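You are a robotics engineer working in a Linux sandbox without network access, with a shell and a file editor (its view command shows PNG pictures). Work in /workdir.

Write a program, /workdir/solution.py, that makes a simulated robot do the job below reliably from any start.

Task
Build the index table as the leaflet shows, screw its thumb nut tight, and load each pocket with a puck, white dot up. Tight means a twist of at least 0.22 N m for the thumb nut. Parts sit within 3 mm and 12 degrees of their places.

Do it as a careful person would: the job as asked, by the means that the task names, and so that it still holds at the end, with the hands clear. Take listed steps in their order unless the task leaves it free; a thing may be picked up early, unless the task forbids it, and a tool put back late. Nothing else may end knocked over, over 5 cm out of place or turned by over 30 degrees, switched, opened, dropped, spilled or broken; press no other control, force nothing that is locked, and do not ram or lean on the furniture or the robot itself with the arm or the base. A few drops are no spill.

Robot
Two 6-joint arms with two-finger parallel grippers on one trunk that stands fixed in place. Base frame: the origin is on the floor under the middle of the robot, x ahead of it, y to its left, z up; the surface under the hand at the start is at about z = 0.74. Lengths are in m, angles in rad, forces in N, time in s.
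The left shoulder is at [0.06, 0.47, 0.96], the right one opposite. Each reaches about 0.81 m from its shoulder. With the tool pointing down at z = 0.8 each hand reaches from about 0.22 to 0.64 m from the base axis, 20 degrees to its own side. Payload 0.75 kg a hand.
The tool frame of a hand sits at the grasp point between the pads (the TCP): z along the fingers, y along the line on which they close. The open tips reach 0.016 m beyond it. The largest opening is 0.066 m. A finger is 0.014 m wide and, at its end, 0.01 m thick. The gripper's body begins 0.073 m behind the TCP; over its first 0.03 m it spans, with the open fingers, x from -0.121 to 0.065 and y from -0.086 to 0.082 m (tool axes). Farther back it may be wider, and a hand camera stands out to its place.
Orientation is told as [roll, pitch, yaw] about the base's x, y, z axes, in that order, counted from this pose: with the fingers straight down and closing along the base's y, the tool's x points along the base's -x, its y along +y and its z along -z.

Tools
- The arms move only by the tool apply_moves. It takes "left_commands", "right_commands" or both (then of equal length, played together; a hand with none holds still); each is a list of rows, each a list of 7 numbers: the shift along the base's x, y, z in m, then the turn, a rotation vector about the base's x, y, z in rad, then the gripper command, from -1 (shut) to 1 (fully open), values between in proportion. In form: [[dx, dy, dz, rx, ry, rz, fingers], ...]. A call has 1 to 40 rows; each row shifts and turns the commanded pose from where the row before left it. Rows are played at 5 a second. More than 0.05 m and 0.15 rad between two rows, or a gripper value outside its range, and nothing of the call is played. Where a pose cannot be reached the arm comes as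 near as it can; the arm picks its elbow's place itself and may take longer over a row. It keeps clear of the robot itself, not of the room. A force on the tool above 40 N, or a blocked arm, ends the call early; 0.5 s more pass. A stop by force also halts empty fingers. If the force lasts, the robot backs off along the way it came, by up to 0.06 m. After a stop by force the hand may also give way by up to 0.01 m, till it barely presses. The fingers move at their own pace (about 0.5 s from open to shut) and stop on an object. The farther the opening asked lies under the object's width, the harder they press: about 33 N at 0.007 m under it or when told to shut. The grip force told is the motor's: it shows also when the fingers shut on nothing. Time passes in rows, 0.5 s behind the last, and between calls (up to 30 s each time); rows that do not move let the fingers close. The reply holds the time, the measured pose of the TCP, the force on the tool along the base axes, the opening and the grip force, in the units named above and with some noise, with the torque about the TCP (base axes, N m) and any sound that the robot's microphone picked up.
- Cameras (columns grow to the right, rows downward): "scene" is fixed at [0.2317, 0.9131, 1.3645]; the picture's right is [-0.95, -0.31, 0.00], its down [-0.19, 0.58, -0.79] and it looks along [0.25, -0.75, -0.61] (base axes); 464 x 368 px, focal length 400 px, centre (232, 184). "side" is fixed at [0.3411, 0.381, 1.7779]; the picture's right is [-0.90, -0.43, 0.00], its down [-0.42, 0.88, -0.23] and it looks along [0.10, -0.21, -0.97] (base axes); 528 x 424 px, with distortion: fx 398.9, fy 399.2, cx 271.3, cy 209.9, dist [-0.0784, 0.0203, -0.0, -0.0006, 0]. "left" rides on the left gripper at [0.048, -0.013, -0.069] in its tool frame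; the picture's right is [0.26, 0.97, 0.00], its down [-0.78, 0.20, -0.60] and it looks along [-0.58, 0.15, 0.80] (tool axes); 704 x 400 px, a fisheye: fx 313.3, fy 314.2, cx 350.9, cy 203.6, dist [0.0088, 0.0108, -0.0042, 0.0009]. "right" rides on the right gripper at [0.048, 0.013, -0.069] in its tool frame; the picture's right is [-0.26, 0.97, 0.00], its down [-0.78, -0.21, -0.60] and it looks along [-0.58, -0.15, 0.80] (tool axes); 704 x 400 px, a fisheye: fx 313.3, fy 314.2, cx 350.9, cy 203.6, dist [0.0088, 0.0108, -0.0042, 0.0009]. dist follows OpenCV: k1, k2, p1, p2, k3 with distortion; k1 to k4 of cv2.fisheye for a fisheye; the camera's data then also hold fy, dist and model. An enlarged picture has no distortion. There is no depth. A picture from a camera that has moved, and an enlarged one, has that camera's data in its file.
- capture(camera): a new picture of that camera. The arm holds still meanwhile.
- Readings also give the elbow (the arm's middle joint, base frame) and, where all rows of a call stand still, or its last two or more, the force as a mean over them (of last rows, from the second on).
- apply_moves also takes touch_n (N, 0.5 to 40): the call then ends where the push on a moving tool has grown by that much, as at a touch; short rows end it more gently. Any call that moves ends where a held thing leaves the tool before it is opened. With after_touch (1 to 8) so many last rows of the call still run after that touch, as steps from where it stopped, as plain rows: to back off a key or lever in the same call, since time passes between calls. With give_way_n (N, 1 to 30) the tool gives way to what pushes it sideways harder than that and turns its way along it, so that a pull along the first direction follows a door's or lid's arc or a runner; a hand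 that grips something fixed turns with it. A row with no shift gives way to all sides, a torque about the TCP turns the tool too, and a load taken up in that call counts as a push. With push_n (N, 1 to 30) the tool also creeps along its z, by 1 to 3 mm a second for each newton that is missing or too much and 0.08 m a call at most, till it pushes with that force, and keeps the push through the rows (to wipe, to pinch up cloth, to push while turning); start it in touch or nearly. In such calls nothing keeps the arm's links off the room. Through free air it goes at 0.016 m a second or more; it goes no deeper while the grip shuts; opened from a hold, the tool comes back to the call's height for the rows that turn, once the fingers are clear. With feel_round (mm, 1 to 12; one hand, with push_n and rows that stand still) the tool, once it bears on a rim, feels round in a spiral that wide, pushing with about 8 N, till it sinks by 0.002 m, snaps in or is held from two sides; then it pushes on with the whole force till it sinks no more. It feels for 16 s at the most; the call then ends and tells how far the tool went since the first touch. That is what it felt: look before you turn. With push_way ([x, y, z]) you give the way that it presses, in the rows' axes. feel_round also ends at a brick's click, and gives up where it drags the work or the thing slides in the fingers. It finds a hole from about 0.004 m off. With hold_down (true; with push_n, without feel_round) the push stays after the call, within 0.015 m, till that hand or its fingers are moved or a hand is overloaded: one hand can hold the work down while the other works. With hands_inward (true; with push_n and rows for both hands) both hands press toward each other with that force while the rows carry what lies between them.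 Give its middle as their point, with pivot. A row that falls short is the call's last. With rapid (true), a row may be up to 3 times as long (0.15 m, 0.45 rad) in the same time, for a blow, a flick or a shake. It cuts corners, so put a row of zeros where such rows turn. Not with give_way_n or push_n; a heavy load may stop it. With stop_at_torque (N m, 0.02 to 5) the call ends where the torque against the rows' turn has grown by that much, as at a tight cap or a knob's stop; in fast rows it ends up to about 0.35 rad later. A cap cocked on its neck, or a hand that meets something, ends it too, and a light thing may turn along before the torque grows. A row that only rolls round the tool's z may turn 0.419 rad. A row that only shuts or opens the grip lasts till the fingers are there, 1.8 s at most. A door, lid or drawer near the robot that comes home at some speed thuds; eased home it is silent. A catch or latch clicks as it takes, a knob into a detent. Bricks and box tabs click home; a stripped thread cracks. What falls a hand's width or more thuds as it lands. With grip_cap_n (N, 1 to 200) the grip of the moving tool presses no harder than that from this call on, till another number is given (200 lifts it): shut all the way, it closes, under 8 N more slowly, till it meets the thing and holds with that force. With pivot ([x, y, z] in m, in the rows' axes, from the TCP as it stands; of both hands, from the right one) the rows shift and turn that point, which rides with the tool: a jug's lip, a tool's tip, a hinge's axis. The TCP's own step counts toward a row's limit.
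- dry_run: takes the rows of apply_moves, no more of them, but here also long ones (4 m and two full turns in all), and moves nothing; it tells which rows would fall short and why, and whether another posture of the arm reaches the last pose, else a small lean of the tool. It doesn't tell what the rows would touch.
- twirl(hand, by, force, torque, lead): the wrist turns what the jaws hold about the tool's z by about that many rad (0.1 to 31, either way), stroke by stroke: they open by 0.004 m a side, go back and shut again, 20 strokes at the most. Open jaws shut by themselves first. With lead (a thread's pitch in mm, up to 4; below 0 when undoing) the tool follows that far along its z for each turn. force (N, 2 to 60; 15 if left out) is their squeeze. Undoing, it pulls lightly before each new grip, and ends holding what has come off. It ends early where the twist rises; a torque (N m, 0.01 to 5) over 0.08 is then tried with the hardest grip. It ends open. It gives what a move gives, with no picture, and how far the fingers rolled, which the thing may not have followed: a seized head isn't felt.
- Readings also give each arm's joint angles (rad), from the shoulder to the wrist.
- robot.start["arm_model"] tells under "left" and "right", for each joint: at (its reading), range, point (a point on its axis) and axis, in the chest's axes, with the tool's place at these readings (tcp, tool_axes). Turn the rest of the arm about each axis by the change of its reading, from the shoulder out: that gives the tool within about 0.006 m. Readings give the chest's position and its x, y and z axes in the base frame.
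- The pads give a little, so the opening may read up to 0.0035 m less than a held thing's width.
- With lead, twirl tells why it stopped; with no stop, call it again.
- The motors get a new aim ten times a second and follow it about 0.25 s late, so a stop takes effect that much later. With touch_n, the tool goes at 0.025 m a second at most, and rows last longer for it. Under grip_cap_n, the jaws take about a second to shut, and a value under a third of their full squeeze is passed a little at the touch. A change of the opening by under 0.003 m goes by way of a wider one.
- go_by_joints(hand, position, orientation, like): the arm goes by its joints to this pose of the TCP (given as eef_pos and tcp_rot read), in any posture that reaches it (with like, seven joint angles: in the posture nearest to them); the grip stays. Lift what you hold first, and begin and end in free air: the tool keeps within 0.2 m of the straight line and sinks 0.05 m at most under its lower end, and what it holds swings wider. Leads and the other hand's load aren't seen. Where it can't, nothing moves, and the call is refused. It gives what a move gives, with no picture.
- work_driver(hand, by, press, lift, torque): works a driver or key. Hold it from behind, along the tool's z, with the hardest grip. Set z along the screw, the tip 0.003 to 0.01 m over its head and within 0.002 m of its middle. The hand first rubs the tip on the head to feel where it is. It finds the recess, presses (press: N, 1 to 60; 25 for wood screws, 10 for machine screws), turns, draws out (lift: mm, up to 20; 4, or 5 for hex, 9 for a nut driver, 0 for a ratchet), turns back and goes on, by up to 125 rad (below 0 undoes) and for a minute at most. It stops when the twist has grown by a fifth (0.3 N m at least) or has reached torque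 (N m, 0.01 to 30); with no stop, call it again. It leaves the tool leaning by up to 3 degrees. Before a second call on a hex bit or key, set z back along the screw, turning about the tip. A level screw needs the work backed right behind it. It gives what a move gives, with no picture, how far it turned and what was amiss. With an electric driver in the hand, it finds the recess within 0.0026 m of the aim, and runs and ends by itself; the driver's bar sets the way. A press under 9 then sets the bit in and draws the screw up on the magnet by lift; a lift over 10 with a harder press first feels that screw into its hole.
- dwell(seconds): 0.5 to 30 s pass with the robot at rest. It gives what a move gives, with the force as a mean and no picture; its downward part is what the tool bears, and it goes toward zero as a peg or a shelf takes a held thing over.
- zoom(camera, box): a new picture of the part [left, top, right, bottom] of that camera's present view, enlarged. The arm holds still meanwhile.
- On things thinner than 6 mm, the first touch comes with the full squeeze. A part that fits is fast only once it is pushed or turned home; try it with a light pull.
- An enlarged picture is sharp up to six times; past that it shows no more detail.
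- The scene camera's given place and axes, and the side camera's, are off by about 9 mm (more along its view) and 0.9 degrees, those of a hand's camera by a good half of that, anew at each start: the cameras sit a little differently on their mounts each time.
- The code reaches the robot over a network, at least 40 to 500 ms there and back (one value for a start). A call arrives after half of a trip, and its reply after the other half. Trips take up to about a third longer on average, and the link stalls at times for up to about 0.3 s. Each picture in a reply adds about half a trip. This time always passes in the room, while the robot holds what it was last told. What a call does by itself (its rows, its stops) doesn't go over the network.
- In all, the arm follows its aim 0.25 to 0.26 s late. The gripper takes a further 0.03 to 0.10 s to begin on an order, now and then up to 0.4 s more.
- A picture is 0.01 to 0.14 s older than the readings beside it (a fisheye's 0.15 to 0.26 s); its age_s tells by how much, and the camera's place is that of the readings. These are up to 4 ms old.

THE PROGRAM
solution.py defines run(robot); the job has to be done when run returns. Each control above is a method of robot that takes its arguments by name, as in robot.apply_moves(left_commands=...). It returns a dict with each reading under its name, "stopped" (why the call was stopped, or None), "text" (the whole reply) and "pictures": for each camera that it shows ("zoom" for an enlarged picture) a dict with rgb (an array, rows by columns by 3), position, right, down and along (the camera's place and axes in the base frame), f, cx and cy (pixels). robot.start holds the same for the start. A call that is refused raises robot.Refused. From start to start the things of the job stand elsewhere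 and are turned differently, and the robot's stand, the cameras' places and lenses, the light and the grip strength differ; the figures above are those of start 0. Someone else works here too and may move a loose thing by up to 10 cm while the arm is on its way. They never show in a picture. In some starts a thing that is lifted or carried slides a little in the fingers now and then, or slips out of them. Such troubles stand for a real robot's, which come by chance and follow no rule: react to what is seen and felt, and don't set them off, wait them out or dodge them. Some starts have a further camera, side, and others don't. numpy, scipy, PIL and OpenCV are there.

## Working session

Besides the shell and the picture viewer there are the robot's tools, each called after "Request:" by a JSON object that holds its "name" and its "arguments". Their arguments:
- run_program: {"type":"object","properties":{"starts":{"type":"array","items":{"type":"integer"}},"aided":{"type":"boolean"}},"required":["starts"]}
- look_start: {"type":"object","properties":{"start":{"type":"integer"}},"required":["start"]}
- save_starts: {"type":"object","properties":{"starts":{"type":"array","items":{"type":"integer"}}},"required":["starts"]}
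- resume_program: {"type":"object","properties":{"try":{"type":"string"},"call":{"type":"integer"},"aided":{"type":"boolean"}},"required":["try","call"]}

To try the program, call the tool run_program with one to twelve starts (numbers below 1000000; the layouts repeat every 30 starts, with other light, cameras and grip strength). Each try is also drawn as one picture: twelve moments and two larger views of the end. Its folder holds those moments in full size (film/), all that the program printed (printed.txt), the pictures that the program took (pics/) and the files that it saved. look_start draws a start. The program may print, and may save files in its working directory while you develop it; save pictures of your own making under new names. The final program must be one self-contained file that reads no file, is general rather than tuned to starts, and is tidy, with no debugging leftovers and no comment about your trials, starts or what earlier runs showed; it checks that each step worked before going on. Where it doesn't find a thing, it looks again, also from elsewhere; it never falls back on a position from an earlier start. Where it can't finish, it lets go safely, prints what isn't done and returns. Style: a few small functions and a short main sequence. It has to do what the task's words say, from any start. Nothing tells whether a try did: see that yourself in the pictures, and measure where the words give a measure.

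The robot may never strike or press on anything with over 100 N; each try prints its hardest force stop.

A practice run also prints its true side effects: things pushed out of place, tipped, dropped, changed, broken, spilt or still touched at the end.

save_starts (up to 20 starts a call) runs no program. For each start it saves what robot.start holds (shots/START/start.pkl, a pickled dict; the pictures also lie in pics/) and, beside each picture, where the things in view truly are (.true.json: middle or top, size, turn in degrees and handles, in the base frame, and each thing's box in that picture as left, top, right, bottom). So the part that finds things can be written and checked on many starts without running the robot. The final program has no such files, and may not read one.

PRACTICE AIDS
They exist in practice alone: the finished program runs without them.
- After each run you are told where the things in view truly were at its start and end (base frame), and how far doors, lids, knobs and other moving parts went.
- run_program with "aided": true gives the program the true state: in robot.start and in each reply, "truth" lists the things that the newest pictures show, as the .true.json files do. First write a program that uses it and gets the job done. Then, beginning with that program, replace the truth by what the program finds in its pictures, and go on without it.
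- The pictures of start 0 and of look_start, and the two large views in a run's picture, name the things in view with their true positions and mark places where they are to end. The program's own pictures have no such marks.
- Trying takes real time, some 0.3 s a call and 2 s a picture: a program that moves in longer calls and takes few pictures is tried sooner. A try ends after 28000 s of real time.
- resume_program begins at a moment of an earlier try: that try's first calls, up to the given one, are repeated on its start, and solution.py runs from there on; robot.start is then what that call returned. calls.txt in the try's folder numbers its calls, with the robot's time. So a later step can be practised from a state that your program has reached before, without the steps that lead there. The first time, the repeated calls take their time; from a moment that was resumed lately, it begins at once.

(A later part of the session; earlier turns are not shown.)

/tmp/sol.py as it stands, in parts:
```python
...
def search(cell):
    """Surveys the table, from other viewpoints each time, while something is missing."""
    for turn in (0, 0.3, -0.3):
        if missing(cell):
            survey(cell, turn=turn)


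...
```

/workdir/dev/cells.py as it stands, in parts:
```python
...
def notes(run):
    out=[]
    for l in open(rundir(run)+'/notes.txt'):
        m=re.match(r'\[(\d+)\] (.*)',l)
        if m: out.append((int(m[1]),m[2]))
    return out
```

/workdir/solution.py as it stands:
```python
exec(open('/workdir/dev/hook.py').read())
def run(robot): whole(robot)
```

```bash
cd /workdir; awk '/checkpoint ball bearing/{f=1} f{print} /checkpoint spindle/{exit}' runs/036_start70/notes.txt | cut -c1-170
```

```text
[186] == checkpoint ball bearing real 1090 s cpu 180 s sim 438 s
[186] plan spindle right cost 3.88 3.88 lean 1.0 [0.4549 0.1656 0.7570]
[190] measure spindle 0.56 [-0.9 3.2 -0.6 -26.3 -0.9 -5.0]
[195] pick spindle [-0.3 -0.1 1.0 4.3 4.5 -4.9]
[197] lifted 0.0298 -1.8
[198] held spindle [0.81 0.81 0.60 0.60] [-2.3 0.3 0.8 6.1 -27.9 -0.0] gap 0.0111
[203] held spindle [0.72 0.72 0.72 0.73] [-4.8 0.5 1.1 10.0 89.7 -0.1] gap 0.0111
[213]   lined up [-0.4 1.3 0.0 5.0 4.0 5.6] 2.6
[214]   dip 0.0065 [1.2 1.7 2.0 9.3 -13.8 1.0] [1.30 3.50 -0.60]
[215]   dip 0.0095 [1.7 1.1 1.1 7.9 -12.1 -5.1] [-0.80 -2.80 1.90]
[216]   dip 0.0125 [1.9 1.3 0.8 5.3 -10.5 -3.7] [-0.80 -4.10 2.50]
[217]   rub [3.6 1.6 1.3 13.1 -15.3 -8.5] [1.50 1.90 0.90]
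[218]   dip 0.0155 [3.7 2.0 0.9 13.0 -17.0 -6.1] [1.40 3.50 1.50]
[219]   rub [2.0 3.4 0.8 15.3 -12.8 -4.3] [-0.80 -2.40 3.50]
[221] held spindle [0.71 0.71 0.60 0.71] [-0.8 0.2 0.3 7.3 14.1 -0.1] gap 0.0111
[222]   lined up [0.2 -0.2 0.0 -2.2 -3.2 -0.3] -0.2
[223]   dip 0.0065 [-0.8 -0.4 1.0 -0.4 4.3 2.0] [-1.90 -3.20 0.70]
[224]   dip 0.0095 [1.2 -0.6 2.0 -0.9 -0.9 -0.9] [1.10 2.10 0.60]
[225]   dip 0.0125 [0.6 -0.2 1.5 -4.4 -3.5 2.3] [-0.20 0.10 -0.40]
[226]   rub [1.8 -0.8 1.3 -12.6 -7.1 2.7] [-2.50 -7.50 3.10]
[227]   dip 0.0155 [2.5 -0.3 1.1 -16.0 -11.6 8.2] [0.80 1.30 2.20]
[228]   rub [1.9 0.8 1.7 -12.4 -10.2 7.3] [0.50 1.70 -0.40]
[230] held spindle [0.71 0.66 0.71 0.71] [-0.2 0.2 0.0 7.4 2.3 -0.1] gap 0.0111
[233]   lined up [0.0 0.4 0.0 1.8 -6.1 -2.2] 1.9
[234]   dip 0.0065 [-0.9 -0.1 1.0 1.2 1.9 2.9] [-2.00 -4.30 0.50]
[235]   dip 0.0095 [-0.0 0.8 1.3 6.2 3.1 -0.1] [-3.30 -7.10 1.50]
[236]   rub [1.3 1.0 1.7 7.2 -5.1 2.1] [1.50 1.80 -0.20]
[237]   dip 0.0125 [2.1 1.8 1.3 7.2 -5.0 2.2] [-2.10 -6.70 2.80]
[238]   rub [1.7 3.1 1.3 8.0 -12.2 9.3] [-2.50 -4.30 3.10]
[239]   dip 0.0155 [1.9 5.4 1.4 14.0 -12.9 13.4] [-0.80 -0.70 1.30]
[240]   rub [1.4 7.7 2.5 17.5 -19.8 18.1] [0.00 0.10 0.70]
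[242] held spindle [0.72 0.72 0.62 0.72] [-0.1 0.3 0.0 8.2 2.4 -0.0] gap 0.0111
[252]   lined up [1.5 0.6 0.0 0.5 -6.2 -1.1] 0.2
[253]   dip 0.0065 [1.2 -1.5 1.3 5.3 -0.5 -4.4] [-2.50 -8.50 1.20]
[254]   dip 0.0095 [1.2 -1.3 1.3 5.8 3.3 -8.1] [-3.20 -6.80 2.80]
[255]   rub [0.7 -0.6 1.1 4.0 0.8 2.7] [-2.00 -4.10 2.10]
[256]   dip 0.0125 [1.6 1.2 1.3 10.6 -2.4 6.1] [1.30 2.00 2.70]
[257]   rub [1.1 1.9 2.5 10.8 -2.0 2.1] [-0.40 -2.20 1.70]
[258]   dip 0.0155 [3.0 3.3 1.5 17.0 -3.8 -3.6] [-0.10 2.50 -0.30]
[260] held spindle [0.73 0.73 0.70 0.74] [1.5 0.2 -0.4 6.0 -24.3 -0.0] gap 0.0111
[270]   lined up [0.6 1.3 0.0 3.4 -7.4 4.9] 2.9
[271]   dip 0.0065 [1.5 1.8 1.1 2.4 -0.2 -0.9] [-0.90 -3.10 1.10]
[272]   dip 0.0095 [1.5 2.9 0.8 3.4 0.9 -0.1] [-2.80 -6.30 3.70]
[273]   rub [-0.2 4.3 1.4 0.2 -5.9 5.8] [-0.30 -0.70 1.60]
[274]   dip 0.0125 [0.3 5.4 1.3 4.4 -8.8 5.5] [0.70 1.40 3.20]
[275]   rub [-2.4 7.6 1.4 -1.1 -9.6 20.9] [-1.30 -3.80 3.00]
[276]   dip 0.0155 [-1.5 9.1 1.2 -1.1 -13.1 27.8] [-0.60 -4.00 3.60]
[277]   rub [-3.3 11.5 1.2 5.6 -12.5 25.4] [0.30 -0.90 3.30]
[279] held spindle [0.72 0.72 0.72 0.72] [-1.3 0.3 0.3 7.7 20.4 -0.1] gap 0.0111
[284]   lined up [-0.3 0.4 -0.0 -0.7 -3.3 -1.1] 2.5
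[285]   dip 0.0065 [0.4 -1.2 1.2 6.8 -0.2 0.3] [0.20 2.00 0.70]
[286]   dip 0.0095 [1.0 -0.3 1.0 7.0 -2.9 -1.2] [-0.40 -2.40 1.70]
[287]   rub [-0.2 1.1 1.0 6.1 -9.2 13.0] [0.80 1.30 1.80]
[288]   dip 0.0125 [1.8 2.0 1.1 9.5 -16.1 11.7] [0.70 0.70 2.30]
[289]   rub [0.5 3.5 1.1 8.8 -14.1 20.6] [-1.70 -5.00 5.10]
[290]   dip 0.0155 [2.2 5.6 1.8 13.1 -19.9 21.0] [0.40 1.60 3.20]
the spindle does not go in
[295] held spindle [0.69 0.57 0.63 0.63] [2.2 0.2 -0.6 6.7 -41.7 -0.0] gap 0.0111
[299]   lined up [0.4 0.3 0.0 -4.7 -3.3 3.1] 0.1
[300]   dip 0.0065 [-0.2 -0.3 0.6 3.7 -1.1 -2.5] [1.80 3.60 -0.70]
[301]   dip 0.0095 [-0.2 -0.6 0.6 0.7 -4.5 -1.1] [-1.30 -2.80 0.50]
[302]   rub [-0.4 0.1 0.7 -2.8 -1.1 0.3] [1.40 2.10 0.10]
[303]   dip 0.0125 [-1.3 -0.9 0.7 -17.7 -4.6 1.1] [-4.60 -6.80 2.20]
[304]   rub [0.6 -0.2 0.8 -16.4 -4.8 7.0] [-0.90 -2.80 2.70]
[305]   dip 0.0155 [0.7 -0.8 0.6 -38.8 -13.7 9.4] [-0.90 1.90 6.70]
[306]   rub [0.6 -0.5 -0.0 -38.1 -10.1 14.2] [1.70 4.20 5.20]
[309] held spindle [0.72 0.72 0.73 0.60] [3.2 -0.8 -0.6 -8.0 -70.9 -0.1] gap 0.0111
[311]   lined up [0.1 -0.1 0.0 -1.3 3.3 0.8] -0.1
[312]   dip 0.0065 [-0.7 -0.3 -2.8 -2.0 -0.0 1.3] [3.00 3.90 -1.60]
[313]   dip 0.0095 [-1.0 -0.7 -5.8 -4.7 4.1 4.8] [3.40 4.30 -0.30]
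[314]   sink 1.5 [-0.8 1.1 0.2 7.3 5.7 3.2] [-1.80 -3.10 0.20]
[318] measure spindle 0.53 [-1.1 1.8 0.5 8.5 -3.7 -14.5]
[318] plan spindle right cost 5.28 5.28 lean 1.0 [0.4549 0.1656 0.7570]
[321] measure spindle 0.64 [-0.5 3.3 0.2 16.9 2.3 -14.7]
[326] pick spindle [-0.3 -0.2 0.4 -5.4 0.3 0.5]
[328] lifted 0.0316 -4.2
[329] held spindle [0.71 0.58 0.58 0.58] [4.5 -1.3 -0.7 -13.7 -25.5 -0.0] gap 0.0111
[333] held spindle [0.77 0.77 0.77 0.77] [0.8 -0.7 -1.3 -6.6 10.5 -0.0] gap 0.0111
[338]   lined up [-0.1 0.0 0.0 -0.4 -0.7 -3.9] -1.4
[339]   dip 0.0065 [-1.4 -1.6 -5.9 -6.1 10.4 1.5] [-3.20 -7.10 -1.70]
[340]   sink 1.5 [-0.6 -1.3 -0.4 -1.8 4.4 2.5] [-1.50 -3.60 2.30]
[345] measure spindle 0.61 [0.5 0.9 -1.0 -5.9 3.9 -9.4]
[345] == checkpoint spindle real 1417 s cpu 195 s sim 790 s
```

```bash
cd /workdir; cat dev/show.py | head -40; python3 dev/show.py 036_start70:198 036_start70:203 036_start70:221 036_start70:309 036_start70:329 036_start70:333
```

```text
"""show.py run:call ... - logged pictures with what was believed (yellow: before, green: next belief)"""
import sys
exec(open('/workdir/dev/off.py').read())
KN={k.name:k for k in KINDS}; ims=[]; cache={}
only=[a[1:] for a in sys.argv[1:] if a.startswith('+')]
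for a in sys.argv[1:]:
    if a.startswith('+'): continue
    run,c=a.split(':'); L,S=cache.setdefault(run,load(run)); i=min(range(len(L)),key=lambda i:abs(L[i]['call']-int(c))); e=L[i]; v=entry_view(e); cam=v.camera()
    im=(255*(v.rgb/255.)**.75).astype(np.uint8); n=L[i+1] if i+1<len(L) else dict(S,held=None)
    if e['held']: overlay(v,KN[e['held']].shape,inverse(v.arm.mount)@n['hold'],im,(0,255,0))
    else:
        for name,f,x in n['things']:
            if (not only or any(o in name for o in only)) and apply(inverse(cam),f[:3,3])[2]>0.02: overlay(v,KN[name].shape,inverse(cam)@f,im,(0,255,0))
    cv2.putText(im,a+' '+e['who'][1],(20,30),0,.8,(255,255,0),2); ims.append(im)
mont(ims,cols=min(3,len(ims)),size=620)
```

View /tmp/a.png

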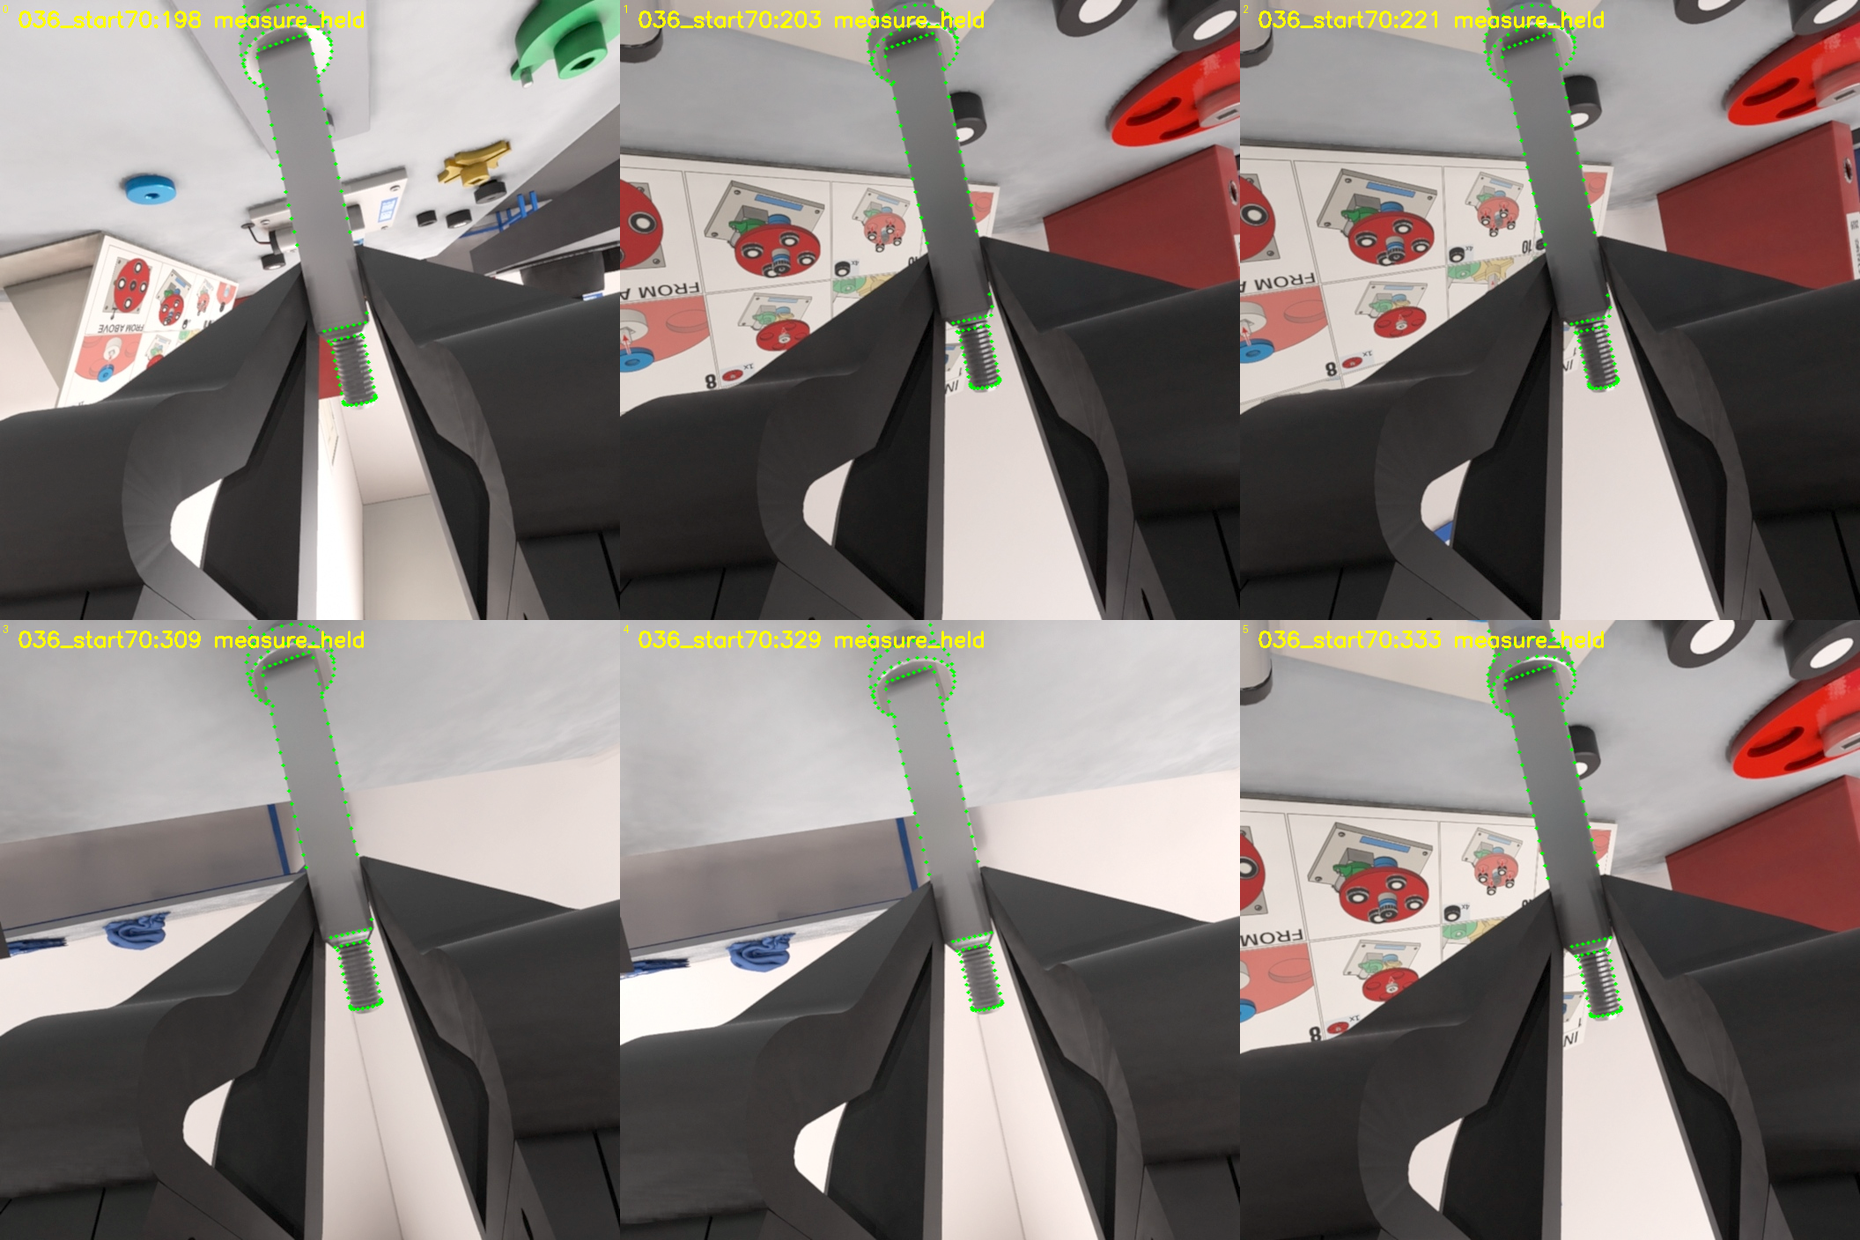

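```bash
cd /workdir; cat > /tmp/sp.py <<'EOF'
import glob,re
rows=[]
for d in sorted(glob.glob('/workdir/runs/03[3-9]_start*')):
    cur=None
    for l in open(d+'/notes.txt'):
        if ' plan ' in l or 'checkpoint' in l:
            if cur: rows.append(cur); cur=None
        m=re.search(r'plan spindle (\w+) cost (\S+) (\S+) lean (\S+) \[(\S+) (\S+) (\S+)\]',l)
        if m: cur=[float(m[4]),float(m[7]),d[-11:],m[1],m[2],m[3],0,0,[]]
        elif cur:
            cur[6]+='lined up' in l; cur[7]+=' dip ' in l
            if not l.startswith('['): cur[8].append(l.strip()[:50])
for r in sorted(rows,key=lambda r:(r[1],r[0])): 
    if r[0]>0.55 or r[1]<0.75 or r[6]>1: print(r)
EOF
python3 /tmp/sp.py
```

```text
[0.0, 0.74, '034_start42', 'right', '0.23', '5.69', 0, 0, []]
[0.0, 0.74, '036_start72', 'right', '0.21', '5.68', 0, 0, ['the spindle is not seen where it was put']]
[0.3, 0.74, '033_start33', 'right', '1.25', '6.71', 0, 0, []]
[0.3, 0.74, '035_start63', 'right', '1.24', '6.7', 0, 0, []]
[0.5, 0.74, '034_start60', 'right', '1.9', '7.49', 0, 0, []]
[0.5, 0.74, '036_start90', 'right', '1.89', '7.49', 0, 0, []]
[0.85, 0.74, '033_start44', 'right', '3.42', '8.91', 0, 0, []]
[0.85, 0.74, '034_start74', 'right', '3.46', '9.0', 0, 0, []]
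[0.85, 0.74, '035_start74', 'right', '3.4', '8.9', 0, 0, []]
[0.85, 0.74, '036_start74', 'right', '3.41', '8.9', 0, 0, []]
[0.6, 0.757, '033_start31', 'right', '2.24', '2.24', 1, 2, []]
[0.6, 0.757, '033_start65', 'right', '2.31', '2.31', 2, 5, []]
[0.6, 0.757, '034_start46', 'right', '2.28', '2.28', 2, 6, []]
[0.6, 0.757, '034_start48', 'right', '2.26', '2.26', 1, 3, []]
[0.6, 0.757, '034_start95', 'right', '2.3', '2.3', 1, 3, []]
[0.6, 0.757, '035_start46', 'right', '2.29', '2.29', 1, 1, []]
[0.6, 0.757, '035_start61', 'right', '2.23', '2.23', 1, 2, []]
[0.6, 0.757, '036_start61', 'right', '2.24', '2.24', 1, 1, []]
[0.6, 0.757, '036_start76', 'right', '2.3', '2.3', 1, 1, []]
[0.6, 0.757, '036_start91', 'right', '2.24', '2.24', 1, 2, []]
[0.7, 0.757, '033_start34', 'left', '2.86', '2.86', 1, 1, []]
[0.7, 0.757, '033_start37', 'right', '2.66', '2.66', 1, 4, []]
[0.7, 0.757, '033_start39', 'left', '2.74', '2.74', 1, 1, []]
[0.7, 0.757, '035_start64', 'left', '2.86', '2.86', 1, 2, []]
[0.7, 0.757, '035_start67', 'right', '2.66', '2.66', 1, 1, []]
[0.7, 0.757, '035_start69', 'left', '2.74', '2.74', 1, 2, []]
[0.7, 0.757, '036_start69', 'left', '2.74', '2.74', 1, 2, []]
[0.7, 0.757, '036_start78', 'right', '2.56', '2.56', 1, 4, []]
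[0.85, 0.757, '033_start41', 'left', '3.43', '3.43', 1, 2, []]
[0.85, 0.757, '033_start49', 'right', '3.25', '3.25', 1, 2, []]
[0.85, 0.757, '034_start45', 'right', '3.2', '3.2', 0, 0, ['the spindle does not come up with the hand']]
[0.85, 0.757, '034_start45', 'right', '3.28', '3.28', 1, 1, []]
[0.85, 0.757, '034_start71', 'left', '3.42', '3.42', 1, 1, []]
[0.85, 0.757, '034_start79', 'right', '3.25', '3.25', 1, 1, []]
[0.85, 0.757, '035_start45', 'right', '3.2', '3.2', 1, 3, []]
[0.85, 0.757, '036_start75', 'right', '3.2', '3.2', 1, 4, []]
[0.92, 0.757, '034_start40', 'right', '3.61', '3.61', 1, 3, []]
[0.92, 0.757, '034_start43', 'right', '3.55', '3.55', 0, 0, []]
[0.92, 0.757, '034_start43', 'right', '3.56', '3.56', 0, 0, ['the spindle is no longer where it was']]
[0.92, 0.757, '034_start43', 'right', '3.62', '3.62', 2, 6, ['the spindle is not seen where it was put']]
[0.92, 0.757, '035_start71', 'left', '3.65', '3.65', 1, 2, []]
[0.92, 0.757, '036_start73', 'right', '3.55', '3.55', 1, 3, []]
[1.0, 0.757, '036_start70', 'right', '3.88', '3.88', 8, 30, ['the spindle does not go in']]
[1.0, 0.757, '036_start70', 'right', '5.28', '5.28', 1, 1, []]
[1.15, 0.757, '033_start38', 'right', '6.29', '6.29', 1, 2, []]
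[1.15, 0.757, '035_start68', 'right', '6.27', '6.27', 1, 3, []]
```

```bash
cd /workdir; cat src/a_math.py src/b_shapes.py src/c_vision.py src/g_calib.py; cat dev/build.py
```

```text
"""Builds the index table, tightens its thumb nut and loads its four pockets.

Each arm first calibrates itself and its hand camera on the table's base. Parts are found by colour,
measured by fitting their edges in enlarged pictures, and measured again in the hand and in place.
"""
import functools
import itertools
import math
from dataclasses import dataclass, replace

import cv2
import numpy as np
from scipy.optimize import least_squares
from scipy.spatial import KDTree
from scipy.spatial.transform import Rotation

TABLE = 0.74
UP = np.array([0.0, 0.0, 1.0])
TURN = 2 * np.pi


class Trouble(Exception):
    """A step that did not work."""


# ---------------------------------------------------------------- poses

def rotation(vector):
    return cv2.Rodrigues(np.array(vector, float))[0]


def rotvec(matrix):
    return Rotation.from_matrix(matrix[:3, :3]).as_rotvec()


def pose(position=(0, 0, 0), matrix=np.eye(3)):
    result = np.zeros((4, 4))
    result[:3, :3], result[:3, 3], result[3, 3] = matrix[:3, :3], position, 1
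    return result


def spin(angle):
    c, s = math.cos(angle), math.sin(angle)
    return np.array([[c, -s, 0, 0], [s, c, 0, 0], [0, 0, 1, 0], [0, 0, 0, 1]])


def pitch(angle):
    c, s = math.cos(angle), math.sin(angle)
    return np.array([[c, 0, s, 0], [0, 1, 0, 0], [-s, 0, c, 0], [0, 0, 0, 1]])


def upright(x, y, z, yaw=0.0):
    return pose((x, y, z), spin(yaw))


def raised(frame, height):
    return pose(height * UP) @ frame


def nudged(frame, step):
    """The frame shifted by step[:3] and turned about its own origin by step[3:]."""
    return pose(frame[:3, 3] + step[:3], rotation(step[3:]) @ frame[:3, :3])


def difference(frame, other):
    """The step that nudges other onto frame."""
    return np.r_[frame[:3, 3] - other[:3, 3], rotvec(frame[:3, :3] @ other[:3, :3].T)]


def inverse(frame):
    return pose(-frame[:3, 3] @ frame[:3, :3], frame[:3, :3].T)


def apply(frame, points):
    return np.asarray(points, float) @ frame[:3, :3].T + frame[:3, 3]


def length(vector):
    return np.linalg.norm(vector, axis=-1)


def unit(vector):
    return vector / (length(vector)[..., None] + 1e-12)


def wrap(angle, period=TURN):
    return (angle + period / 2) % period - period / 2


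def yaw_of(frame):
    """The turn about the vertical that is left when the frame's tilt is taken out."""
    return np.arctan2(frame[1, 0] - frame[0, 1], frame[0, 0] + frame[1, 1])


def tilt_of(frame):
    return np.arccos(np.clip(frame[2, 2], -1, 1))


def apart(frame, other):
    return length(frame[:2, 3] - other[:2, 3])


def facing(azimuth, lean):
    """Tool orientation: fingers down, leaning toward the azimuth, closing on a level line."""
    return spin(azimuth) @ pitch(np.pi - lean)


def swung(swing, azimuth):
    """Tool orientation: fingers down at that azimuth, then turned by a level rotation vector."""
    return pose(matrix=rotation(swing)) @ facing(azimuth, 0)


# ---------------------------------------------------------------- kinematics

ELBOW, FOREARM, HAND = np.array([0.05955, 0, 0.3]), 0.3, 0.1997
UPPER_ARM, CROOK = length(ELBOW), np.arctan2(ELBOW[0], ELBOW[2])
LOWEST = np.array([-2.9, -1.7, 0.1, -2.9, 0.15, -2.95])
HIGHEST = np.array([2.9, 1.2, 3.0, 2.9, 2.15, 2.95])


def links(shoulder, q):
    """The frames of the six joints and of the tool."""
    steps = [pose(shoulder, spin(q[0])), pitch(q[1]), pose(ELBOW, pitch(q[2])),
             pose(FOREARM * UP, spin(q[3])), pitch(q[4]), spin(q[5]), pose(HAND * UP)]
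    return list(itertools.accumulate(steps, np.matmul))


def forward(shoulder, q):
    return links(shoulder, q)[-1]


def jacobian(shoulder, q, point):
    frames = links(shoulder, q)[:6]
    axes = np.array([frame[:3, k] for frame, k in zip(frames, (2, 1, 1, 2, 1, 2))])
    return np.vstack([np.cross(axes, [point - frame[:3, 3] for frame in frames]).T, axes.T])


def wrist_of(tool):
    return tool[:3, 3] - HAND * tool[:3, 2]


def backward(shoulder, tool):
    """Joint angles for a tool pose, elbow up; the arm is stretched where the pose is too far."""
    x, y, z = wrist_of(tool) - shoulder
    reach, waist = math.hypot(x, y), math.atan2(y, x)
    bend = math.acos(min((reach ** 2 + z ** 2 - UPPER_ARM ** 2 - FOREARM ** 2) / (2 * UPPER_ARM * FOREARM), 1))
    upper = math.atan2(reach, z) - math.atan2(FOREARM * math.sin(bend), UPPER_ARM + FOREARM * math.cos(bend))
    w = (spin(waist) @ pitch(upper + bend)).T @ tool
    return np.array([waist, upper - CROOK, bend + CROOK, math.atan2(w[1, 2], w[0, 2]),
                     math.atan2(math.hypot(w[0, 2], w[1, 2]), w[2, 2]), math.atan2(w[2, 1], -w[2, 0])])


# ---------------------------------------------------------------- shapes
# An edge is a row of nine numbers: a point, its tangent, and a direction from which it can be seen.

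TOP, OUTSIDE, BEVEL, BELOW = (0, 1), (1, 0), (1, 1), (0.3, -1)


def curve(points, z, seen=TOP):
    """Edges along a level line of points that runs anticlockwise round the material."""
    points = np.asarray(points, float)
    middle, along = (points[1:] + points[:-1]) / 2, unit(np.diff(points, axis=0))
    one = np.ones(len(middle))
    return np.c_[middle, z * one, along, 0 * one, seen[0] * along[:, 1], -seen[0] * along[:, 0], seen[1] * one]


def arc(radius, centre=(0, 0), start=0.0, end=TURN, count=48):
    angles = np.linspace(start, end, count + 1)
    return np.add(centre, radius * np.c_[np.cos(angles), np.sin(angles)])


def ring(radius, z, seen=TOP, centre=(0, 0), count=48):
    return curve(arc(radius, centre, count=count), z, seen)


def path(corners, step=0.002):
    corners = np.array(corners, float)
    sides = [np.linspace(a, b, int(length(b - a) / step) + 1, endpoint=False) for a, b in zip(corners, corners[1:])]
    return np.vstack(sides + [corners[-1]])


def rings(*profile):
    """Rings for (radius, z) or (radius, z, seen) in millimetres."""
    return np.vstack([ring(r / 1000, z / 1000, *seen, count=int(np.clip(3 * r, 20, 72))) for r, z, *seen in profile])


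def box(x0, x1, y0, y1, z, seen=TOP, step=0.002):
    return curve(path([(x0, y0), (x1, y0), (x1, y1), (x0, y1), (x0, y0)], step), z, seen)


def riser(x, y, z0, z1, seen, step=0.002):
    heights = np.arange(z0 + step / 2, z1, step)
    return np.array([[x, y, z, 0, 0, 1, *seen] for z in heights]).reshape(-1, 9)


def placed(frame, edges):
    return np.c_[apply(frame, edges[:, :3]), edges[:, 3:6] @ frame[:3, :3].T, edges[:, 6:] @ frame[:3, :3].T]


def fourfold(*edges):
    return np.vstack([placed(spin(k * TURN / 4), np.vstack(edges)) for k in range(4)])


class Shape:
    """Fixed edges and upright cylinders (x, y, radius, bottom, top); cores hide edges but have no outline."""

    def __init__(self, edges, cylinders=(), cores=()):
        self.edges, self.cylinders, self.solids = np.vstack(edges), cylinders, [*cylinders, *cores]

    def seen_from(self, eye):
        edges = [self.edges]
        for x, y, radius, bottom, top in self.cylinders:
            away = eye[:2] - (x, y)
            half = np.arccos(min(radius / length(away), 1))
            for angle in np.arctan2(away[1], away[0]) + np.array([-half, half]) if half else ():
                edges.append(riser(x + radius * np.cos(angle), y + radius * np.sin(angle), bottom, top, unit(eye)))
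        edges = np.vstack(edges)
        sight = eye - edges[:, :3]
        seen = (unit(sight) * edges[:, 6:]).sum(1) > 0.05
        rise = np.where(abs(sight[:, 2]) < 1e-6, 1e-6, sight[:, 2])
        for x, y, radius, bottom, top in self.solids:
            offset = edges[:, :2] - (x, y)
            nearest = -(offset * sight[:, :2]).sum(1) / (length(sight[:, :2]) ** 2 + 1e-12)
            enters, leaves = np.sort([np.maximum((z - edges[:, 2]) / rise, 0) for z in (bottom, top)], 0)
            nearest = np.clip(nearest, enters, leaves)
            seen &= (leaves < 1e-4) | (length(offset + nearest[:, None] * sight[:, :2]) > radius - 3e-4)
        return edges[seen]


# ---------------------------------------------------------------- pictures

FINGER = np.array([(-0.0018, 0, 0.0151), (0.008, 0, 0.0151), (-0.0018, 0.002, 0.0151), (0.008, 0.002, 0.0151),
                   (-0.027, 0.007, -0.055), (0.022, 0.007, -0.055), (-0.027, 0.032, -0.055), (0.022, 0.032, -0.055)])


def project(lens, points):
    """Pixels of points that are given in the camera's frame."""
    if lens.get('model') == 'fisheye':
        angle = np.arctan2(length(points[..., :2]), points[..., 2])
        angle = angle * np.polyval([*lens['dist'][::-1], 1], np.minimum(angle, 1.5) ** 2)
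        flat = unit(points[..., :2]) * angle[..., None]
    else:
        flat = points[..., :2] / np.maximum(points[..., 2:], 1e-3)
    return flat * [lens['f'], lens.get('fy', lens['f'])] + [lens['cx'], lens['cy']]


class View:
    """A picture from a hand's camera, with the arm's joint angles and opening at that moment."""

    def __init__(self, arm, picture, with_fingers=False):
        self.arm, self.gap, self.lens, self.rgb = arm, arm.gap, picture, picture['rgb']
        self.focus = np.array([picture['f'], picture.get('fy', picture['f'])])
        self.centre = np.array([picture['cx'], picture['cy']])
        axes = Rotation.from_matrix(np.c_[picture['right'], picture['down'], picture['along']]).as_matrix()
        self.joints = backward(arm.shoulder, pose(picture['position'], axes) @ inverse(arm.given_mount))
        smooth = cv2.GaussianBlur(self.rgb.astype(np.float32), (0, 0), 1.1)
        total = smooth.sum(2, keepdims=True) + 45
        self.features = np.concatenate([np.log(total), 1.5 * smooth / total], 2)
        self.free = np.ones(total.shape[:2], np.uint8) if with_fingers else self.beside_fingers(arm.gap)

    def tool(self):
        return forward(self.arm.shoulder, self.joints + self.arm.offsets)

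    def camera(self):
        return self.tool() @ self.arm.mount

    def project(self, points):
        return project(self.lens, points)

    def beside_fingers(self, gap, margin=0.0006):
        """Ones where the picture is not hidden by the fingers."""
        free = np.ones(self.rgb.shape[:2], np.uint8)
        corners = np.vstack([FINGER + margin * np.array(s) for s in itertools.product((-1, 1), repeat=3)])
        if self.lens.get('model') == 'fisheye':
            rows, columns = np.indices(free.shape)
            free[np.hypot(columns - self.centre[0], rows - self.centre[1]) > 1.05 * self.focus[0]] = 0
        for side in (-1, 1):
            points = apply(inverse(self.arm.mount), (corners + [0, gap / 2, 0]) * [1, side, 1])
            pixels = self.project(points)
            cv2.fillConvexPoly(free, cv2.convexHull(np.clip(pixels, -3e4, 3e4).astype(np.int32)), 0)
        return free

    def sample(self, image, pixels):
        pixels = np.atleast_2d(np.clip(pixels, -9, 9999)).astype(np.float32)
        return cv2.remap(image, pixels[..., 0], pixels[..., 1], cv2.INTER_LINEAR)

    def outline(self, shape, frame, masked=True):
        """Where the shape's edges lie in the picture: points (camera frame), pixels and normals."""
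        edges = placed(frame, shape.seen_from(inverse(frame)[:3, 3]))
        pixels = self.project(edges[:, :3])
        normals = unit(self.project(edges[:, :3] + 1e-5 * edges[:, 3:6]) - pixels)[:, ::-1] * [1, -1]
        keep = ((pixels > 4) & (pixels < np.array(self.free.shape[::-1]) - 5)).all(1)
        if masked and keep.any():
            keep &= self.sample(self.free, pixels[None])[0] > 0
        return edges[keep, :3], pixels[keep], normals[keep]

    def edge_offsets(self, pixels, normals, reach):
        """Edges along each normal: their distances and steepnesses."""
        steps = np.arange(-reach - 2, reach + 2.5)
        along = normals[:, None, ::-1] * [1, -1]
        line = pixels[:, None] + steps[None, :, None] * normals[:, None]
        profile = sum(self.sample(self.features, line + k * along) for k in (-1.5, 0, 1.5)) / 3
        slope = length(profile[:, 2:] - profile[:, :-2]) / 2
        before, here, after = slope[:, :-2], slope[:, 1:-1], slope[:, 2:]
        peak = (here >= before) & (here > after)
        shift = np.where(peak, 0.5 * (before - after) / np.minimum(before - 2 * here + after, -1e-9), 0)
        return steps[2:-2] + shift, peak * here

    def directions(self, shrink):
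        """A small picture of edge directions, as doubled angles."""
        small = cv2.resize(self.features, None, fx=1 / shrink, fy=1 / shrink, interpolation=cv2.INTER_AREA)
        field = ((cv2.Sobel(small, -1, 1, 0) + 1j * cv2.Sobel(small, -1, 0, 1)) ** 2).sum(2) / 64
        field *= cv2.resize(cv2.erode(self.free, np.ones((9, 9))), field.shape[::-1]) / (abs(field) + 0.03 ** 2)
        return cv2.GaussianBlur(np.dstack([field.real, field.imag]).astype(np.float32), (0, 0), 0.8)


def slide(view, shape, frames, reach, shrink=4):
    """Slides each frame (camera frame) across the picture to where its edges fit best; the best first."""
    margin = int(reach * view.focus[0] / length(frames[0][:3, 3]) / shrink) + 1
    field = view.directions(shrink)
    padded = cv2.copyMakeBorder(field, margin, margin, margin, margin, cv2.BORDER_CONSTANT)
    results = []
    for frame in frames:
        _, pixels, normals = view.outline(shape, frame, masked=False)
        if len(pixels) < 10:
            continue
        template = np.zeros_like(field)
        columns, rows = np.minimum((pixels / shrink).astype(int), np.array(field.shape[1::-1]) - 1).T
        np.add.at(template, (rows, columns), np.c_[normals[:, 0] ** 2 - normals[:, 1] ** 2, 2 * normals.prod(1)])
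        _, score, _, best = cv2.minMaxLoc(cv2.matchTemplate(padded, template, cv2.TM_CCORR))
        middle = np.median(pixels, 0) - view.centre
        old, new = (unit(np.r_[p / view.focus, 1]) for p in (middle, middle + shrink * (np.array(best) - margin)))
        results.append((score / len(pixels), pose(matrix=rotation(np.cross(old, new))) @ frame))
    return [frame for _, frame in sorted(results, key=lambda result: -result[0])]


def edge_pull(view, camera, shape, frame, width, masked=True):
    """How the picture's edges pull on the frame: weighted normal equations, and each edge's match."""
    points, pixels, normals = view.outline(shape, inverse(camera) @ frame, masked)
    if len(points) < 8:
        return np.zeros((6, 6)), np.zeros(6), np.zeros(8)
    offsets, steepness = view.edge_offsets(pixels, normals, int(3 * width) + 1)
    nearness = np.exp(-0.5 * (offsets / width) ** 2)
    likely = nearness * steepness ** 2 / (steepness ** 2 + 0.06 ** 2)
    target = offsets[np.arange(len(points)), likely.argmax(1)]
    weight = likely.max(1) / (likely.max(1) + 0.1) / (1 + width) ** 2 * min(1, 100 / len(points))
    match = (nearness * steepness ** 2 / (steepness ** 2 + 0.012 ** 2)).max(1)
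    push = normals * view.focus / points[:, 2:]
    push = np.c_[push, -(push * points[:, :2]).sum(1) / points[:, 2]] @ camera[:3, :3].T
    slopes = np.c_[push, np.cross(apply(camera, points) - frame[:3, 3], push)]
    return slopes.T @ (slopes * weight[:, None]), slopes.T @ (weight * target), match


def refine(sights, shape, frame, prior, spread, widths=(6, 4, 3, 2, 1.5), masked=True, pivot=(0, 0, 0)):
    """Fits a frame to the edges in (view, camera pose) pairs; returns it, its match and its information.

    The spread tells how far the pivot, a point of the shape, may shift and turn from the prior.
    """
    lever = np.eye(6)
    lever[:3, 3:] = np.cross(np.eye(3), prior[:3, :3] @ pivot).T
    stiffness = lever.T @ np.diag(1 / np.square(spread)) @ lever
    for width in np.repeat(widths, 3):
        pulls = [edge_pull(view, camera, shape, frame, width, masked) for view, camera in sights]
        information = sum(pull[0] for pull in pulls)
        force = sum(pull[1] for pull in pulls) + stiffness @ difference(prior, frame)
        frame = nudged(frame, np.linalg.solve(information + stiffness, force))
    return frame, np.concatenate([pull[2] for pull in pulls]).mean(), information


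# ---------------------------------------------------------------- calibration

# Distance, outward and sideways lean, and turn of the hand for the views of the base.
CALIBRATION_VIEWS = [(0.24, 0, 0, 0), (0.2, 0.1, 0.3, 0.5), (0.2, 0.1, -0.3, -0.5), (0.16, 0.55, 0, 0),
                     (0.17, 0, 0, 1.2), (0.13, 0, 0, 0), (0.17, 0, 0, -1.2), (0.32, 0.3, 0, 0),
                     (0.22, 0.3, 0.35, -0.4), (0.22, 0.3, -0.35, 0.4), (0.26, 0, 0, 0.8), (0.26, 0, 0, -0.8)]


def best_fit(view, shape, guesses, reach, spread, tries=4, masked=True):
    """The best fit (frame in the camera's frame, match, information) from several guesses."""
    fits = [refine([(view, np.eye(4))], shape, frame, frame, spread, masked=masked)
            for frame in slide(view, shape, guesses, reach)[:tries]]
    return max(fits, key=lambda fit: fit[1], default=(guesses[0], 0, np.zeros((6, 6))))


def whitener(information, floor):
    return np.linalg.cholesky(np.linalg.inv(np.linalg.inv(information + np.eye(6)) + np.diag(np.square(floor)))).T


def see_fingers(view):
    """The tool's frame as the camera sees it, from the edges of the open fingers."""
    given = inverse(view.arm.given_mount)
    guesses = [pose(given[:3, 3] * scale, given) for scale in np.arange(0.88, 1.13, 0.02)]
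    shape, spread = finger_shape(view.gap), [0.01] * 3 + [0.006] * 3
    fits = [refine([(view, np.eye(4))], shape, frame, pose(frame[:3, 3], given), spread, (10, 6, 4, 3, 2, 1.5), False)
            for frame in slide(view, shape, guesses, 0.014)[:6]]
    return max(fits, key=lambda fit: fit[1])


def see_base(view, base, reach):
    """The base's frame as the camera sees it, if it is within reach of where it is thought to be."""
    guess = inverse(view.camera()) @ base
    spans = np.linspace(-1, 1, 5) * min(reach / 0.03, 1)
    guesses = [pose(guess[:3, 3] * (1 + 0.08 * a), guess @ spin(0.1 * b)) for a in spans for b in spans]
    spread = [0.02] * 3 + [0.06] * 3
    frame, match, _ = best_fit(view, BASE, guesses, reach, spread)
    frame, marks_match, information = refine([(view, np.eye(4))], MARKS, frame, frame, spread, (3, 2, 1.5, 1))
    return frame, min(match, marks_match), information


def adjust(arms, base, sightings):
    """Fits joint offsets, camera mounts and the base's place to (view, frame, information, is_base) sightings."""
    weights = [whitener(information, [2e-4, 2e-4, 4e-4] + [0.002 if is_base else 0.02] * 3)
               for _, _, information, is_base in sightings]
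    spread = np.tile([0.02] * 3 + [0.04] * 3 + [0.005] * 3 + [0.007] * 3, len(arms))

    def adopt(x):
        for arm, part in zip(arms, x[3:].reshape(-1, 12)):
            arm.offsets, arm.mount = part[:6], nudged(arm.given_mount, part[6:])
        return upright(x[0], x[1], TABLE, x[2])

    def errors(x):
        place = adopt(x)
        seen = [inverse(view.camera()) @ place if is_base else inverse(view.arm.mount)
                for view, _, _, is_base in sightings]
        return np.concatenate([x[3:] / spread] + [weight @ difference(frame, sighting[1])
                                                  for weight, frame, sighting in zip(weights, seen, sightings)])

    start = np.concatenate([base[:2, 3], [yaw_of(base)]]
                           + [np.r_[arm.offsets, difference(arm.mount, arm.given_mount)] for arm in arms])
    return adopt(least_squares(errors, start, loss='soft_l1', f_scale=2.5, x_scale=1e-3, max_nfev=25).x)


def spot_base(cell):
    """Finds the base roughly by its blue housing, and returns the first sighting of it."""
    arm = cell.arms[0]
    for y, x in itertools.product((0.17, 0.32, 0.02), (0.5, 0.42, 0.58)):
        arm.move(arm.view_pose((x, y, TABLE), 0.3))
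        for _, point in Plan(arm.capture(), (0.3, 0.75, -0.2, 0.5), 0.03).spots('blue', 0.024, 0.3)[:3]:
            view = arm.zoom(point, 0.14)
            frame, match, information = see_base(view, upright(*point[:2], TABLE, -TURN / 4), 0.03)
            if match > 0.55:
                found = view.camera() @ frame
                return upright(*found[:2, 3], TABLE, yaw_of(found)), (view, frame, information, True)
    raise Trouble('the base was not found')


def sight_fingers(arm):
    """Measures the hand's camera against its fingers, and returns that sighting."""
    for y in (0.25, 0.1, 0.35):
        arm.move(arm.view_pose((0.42, y * arm.sign - 0.05 * (arm.sign < 0), TABLE), 0.27))
        view = arm.zoom(apply(arm.tool(), 0.005 * UP), 0.06, with_fingers=True)
        frame, match, information = see_fingers(view)
        if match > 0.8:
            break
    arm.mount = inverse(frame)
    return view, frame, information, False


def sight_base(cell, arm, sightings):
    """Looks at the base from several sides, and adjusts the calibration after each sighting."""
    seen = 0
    for distance, outward, sideways, turn in CALIBRATION_VIEWS:
        middle = apply(cell.base, (0.015, 0, 0.012))
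        if seen >= 8 or not cell.look_from(arm, arm.view_pose(middle, distance, (outward, sideways), turn)):
            continue
        view = arm.zoom(middle, 0.115 if seen > 1 else 0.14)
        frame, match, information = see_base(view, cell.base, 0.012 if seen > 2 else 0.035)
        if match > 0.5:
            seen += 1
            sightings.append((view, frame, information, True))
            cell.base = adjust(cell.arms, cell.base, sightings)
    if seen < 4:
        raise Trouble(f'the {arm.side} arm could not be calibrated')


def calibrate(cell):
    """Measures each camera against its fingers, then each arm's joint offsets by looking at the base."""
    sightings = []
    for arm in cell.arms:
        cell.use(arm)
        sightings.append(sight_fingers(arm))
        if cell.base is None:
            cell.base, sighting = spot_base(cell)
            sightings.append(sighting)
        sight_base(cell, arm, sightings)
    for k, (view, _, _, is_base) in enumerate(sightings):
        if is_base:
            guess, spread = inverse(view.camera()) @ cell.base, [0.01] * 3 + [0.02] * 3
            frame, _, information = refine([(view, np.eye(4))], MARKS, guess, guess, spread, (3, 2, 1.5, 1))
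            sightings[k] = (view, frame, information, True)
    cell.base = adjust(cell.arms, cell.base, sightings)
"""writes the final solution.py from the sources, without the development calls"""
import glob,re,sys
text=''.join(open(f).read() for f in sorted(glob.glob('/workdir/src/[a-z]_*.py')))
text=''.join(l for l in text.splitlines(True) if not re.match(r'\s*(note|checkpoint)\(',l))
text=re.sub(r'\n+(# -----)',r'\n\n\n\1',re.sub(r'\n{4,}','\n\n\n',text))
assert 'note(' not in text and 'checkpoint(' not in text
compile(text,'solution.py','exec')
open(sys.argv[1] if len(sys.argv)>1 else '/workdir/solution.py','w').write(text)
print(len(text.splitlines()),'lines')
```

```bash
cd /workdir; python3 dev/drysim.py 12 2>&1 | tail -n 3; python3 dev/build.py; python3 dev/lint.py /workdir/solution.py; python3 -c "import solution; print(solution.run)"; grep -n -i -E "open\(|pickle|truth|start [0-9]|trial|debug" solution.py
```

```text
12 bearing:l0.5(3.2) spindle:r0.0(0.2) spindle:l0.0(0.1) crank:l0.3(2.1) cross:l0.0(0.7) sleeve:l0.1(0.5) disc:l0.0(0.0) washer:r0.0(0.0) washer:l0.0(0.0) nut:r0.6(2.2) nut:l0.0(0.3) stroke:l0.0(0.3) puck:l0.2(1.6) puck:l0.0(0.1) puck:l0.0(0.1) puck:l0.0(0.1) strokes 7 52s
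2050 lines
<function run at 0x7f28fd871080>
```

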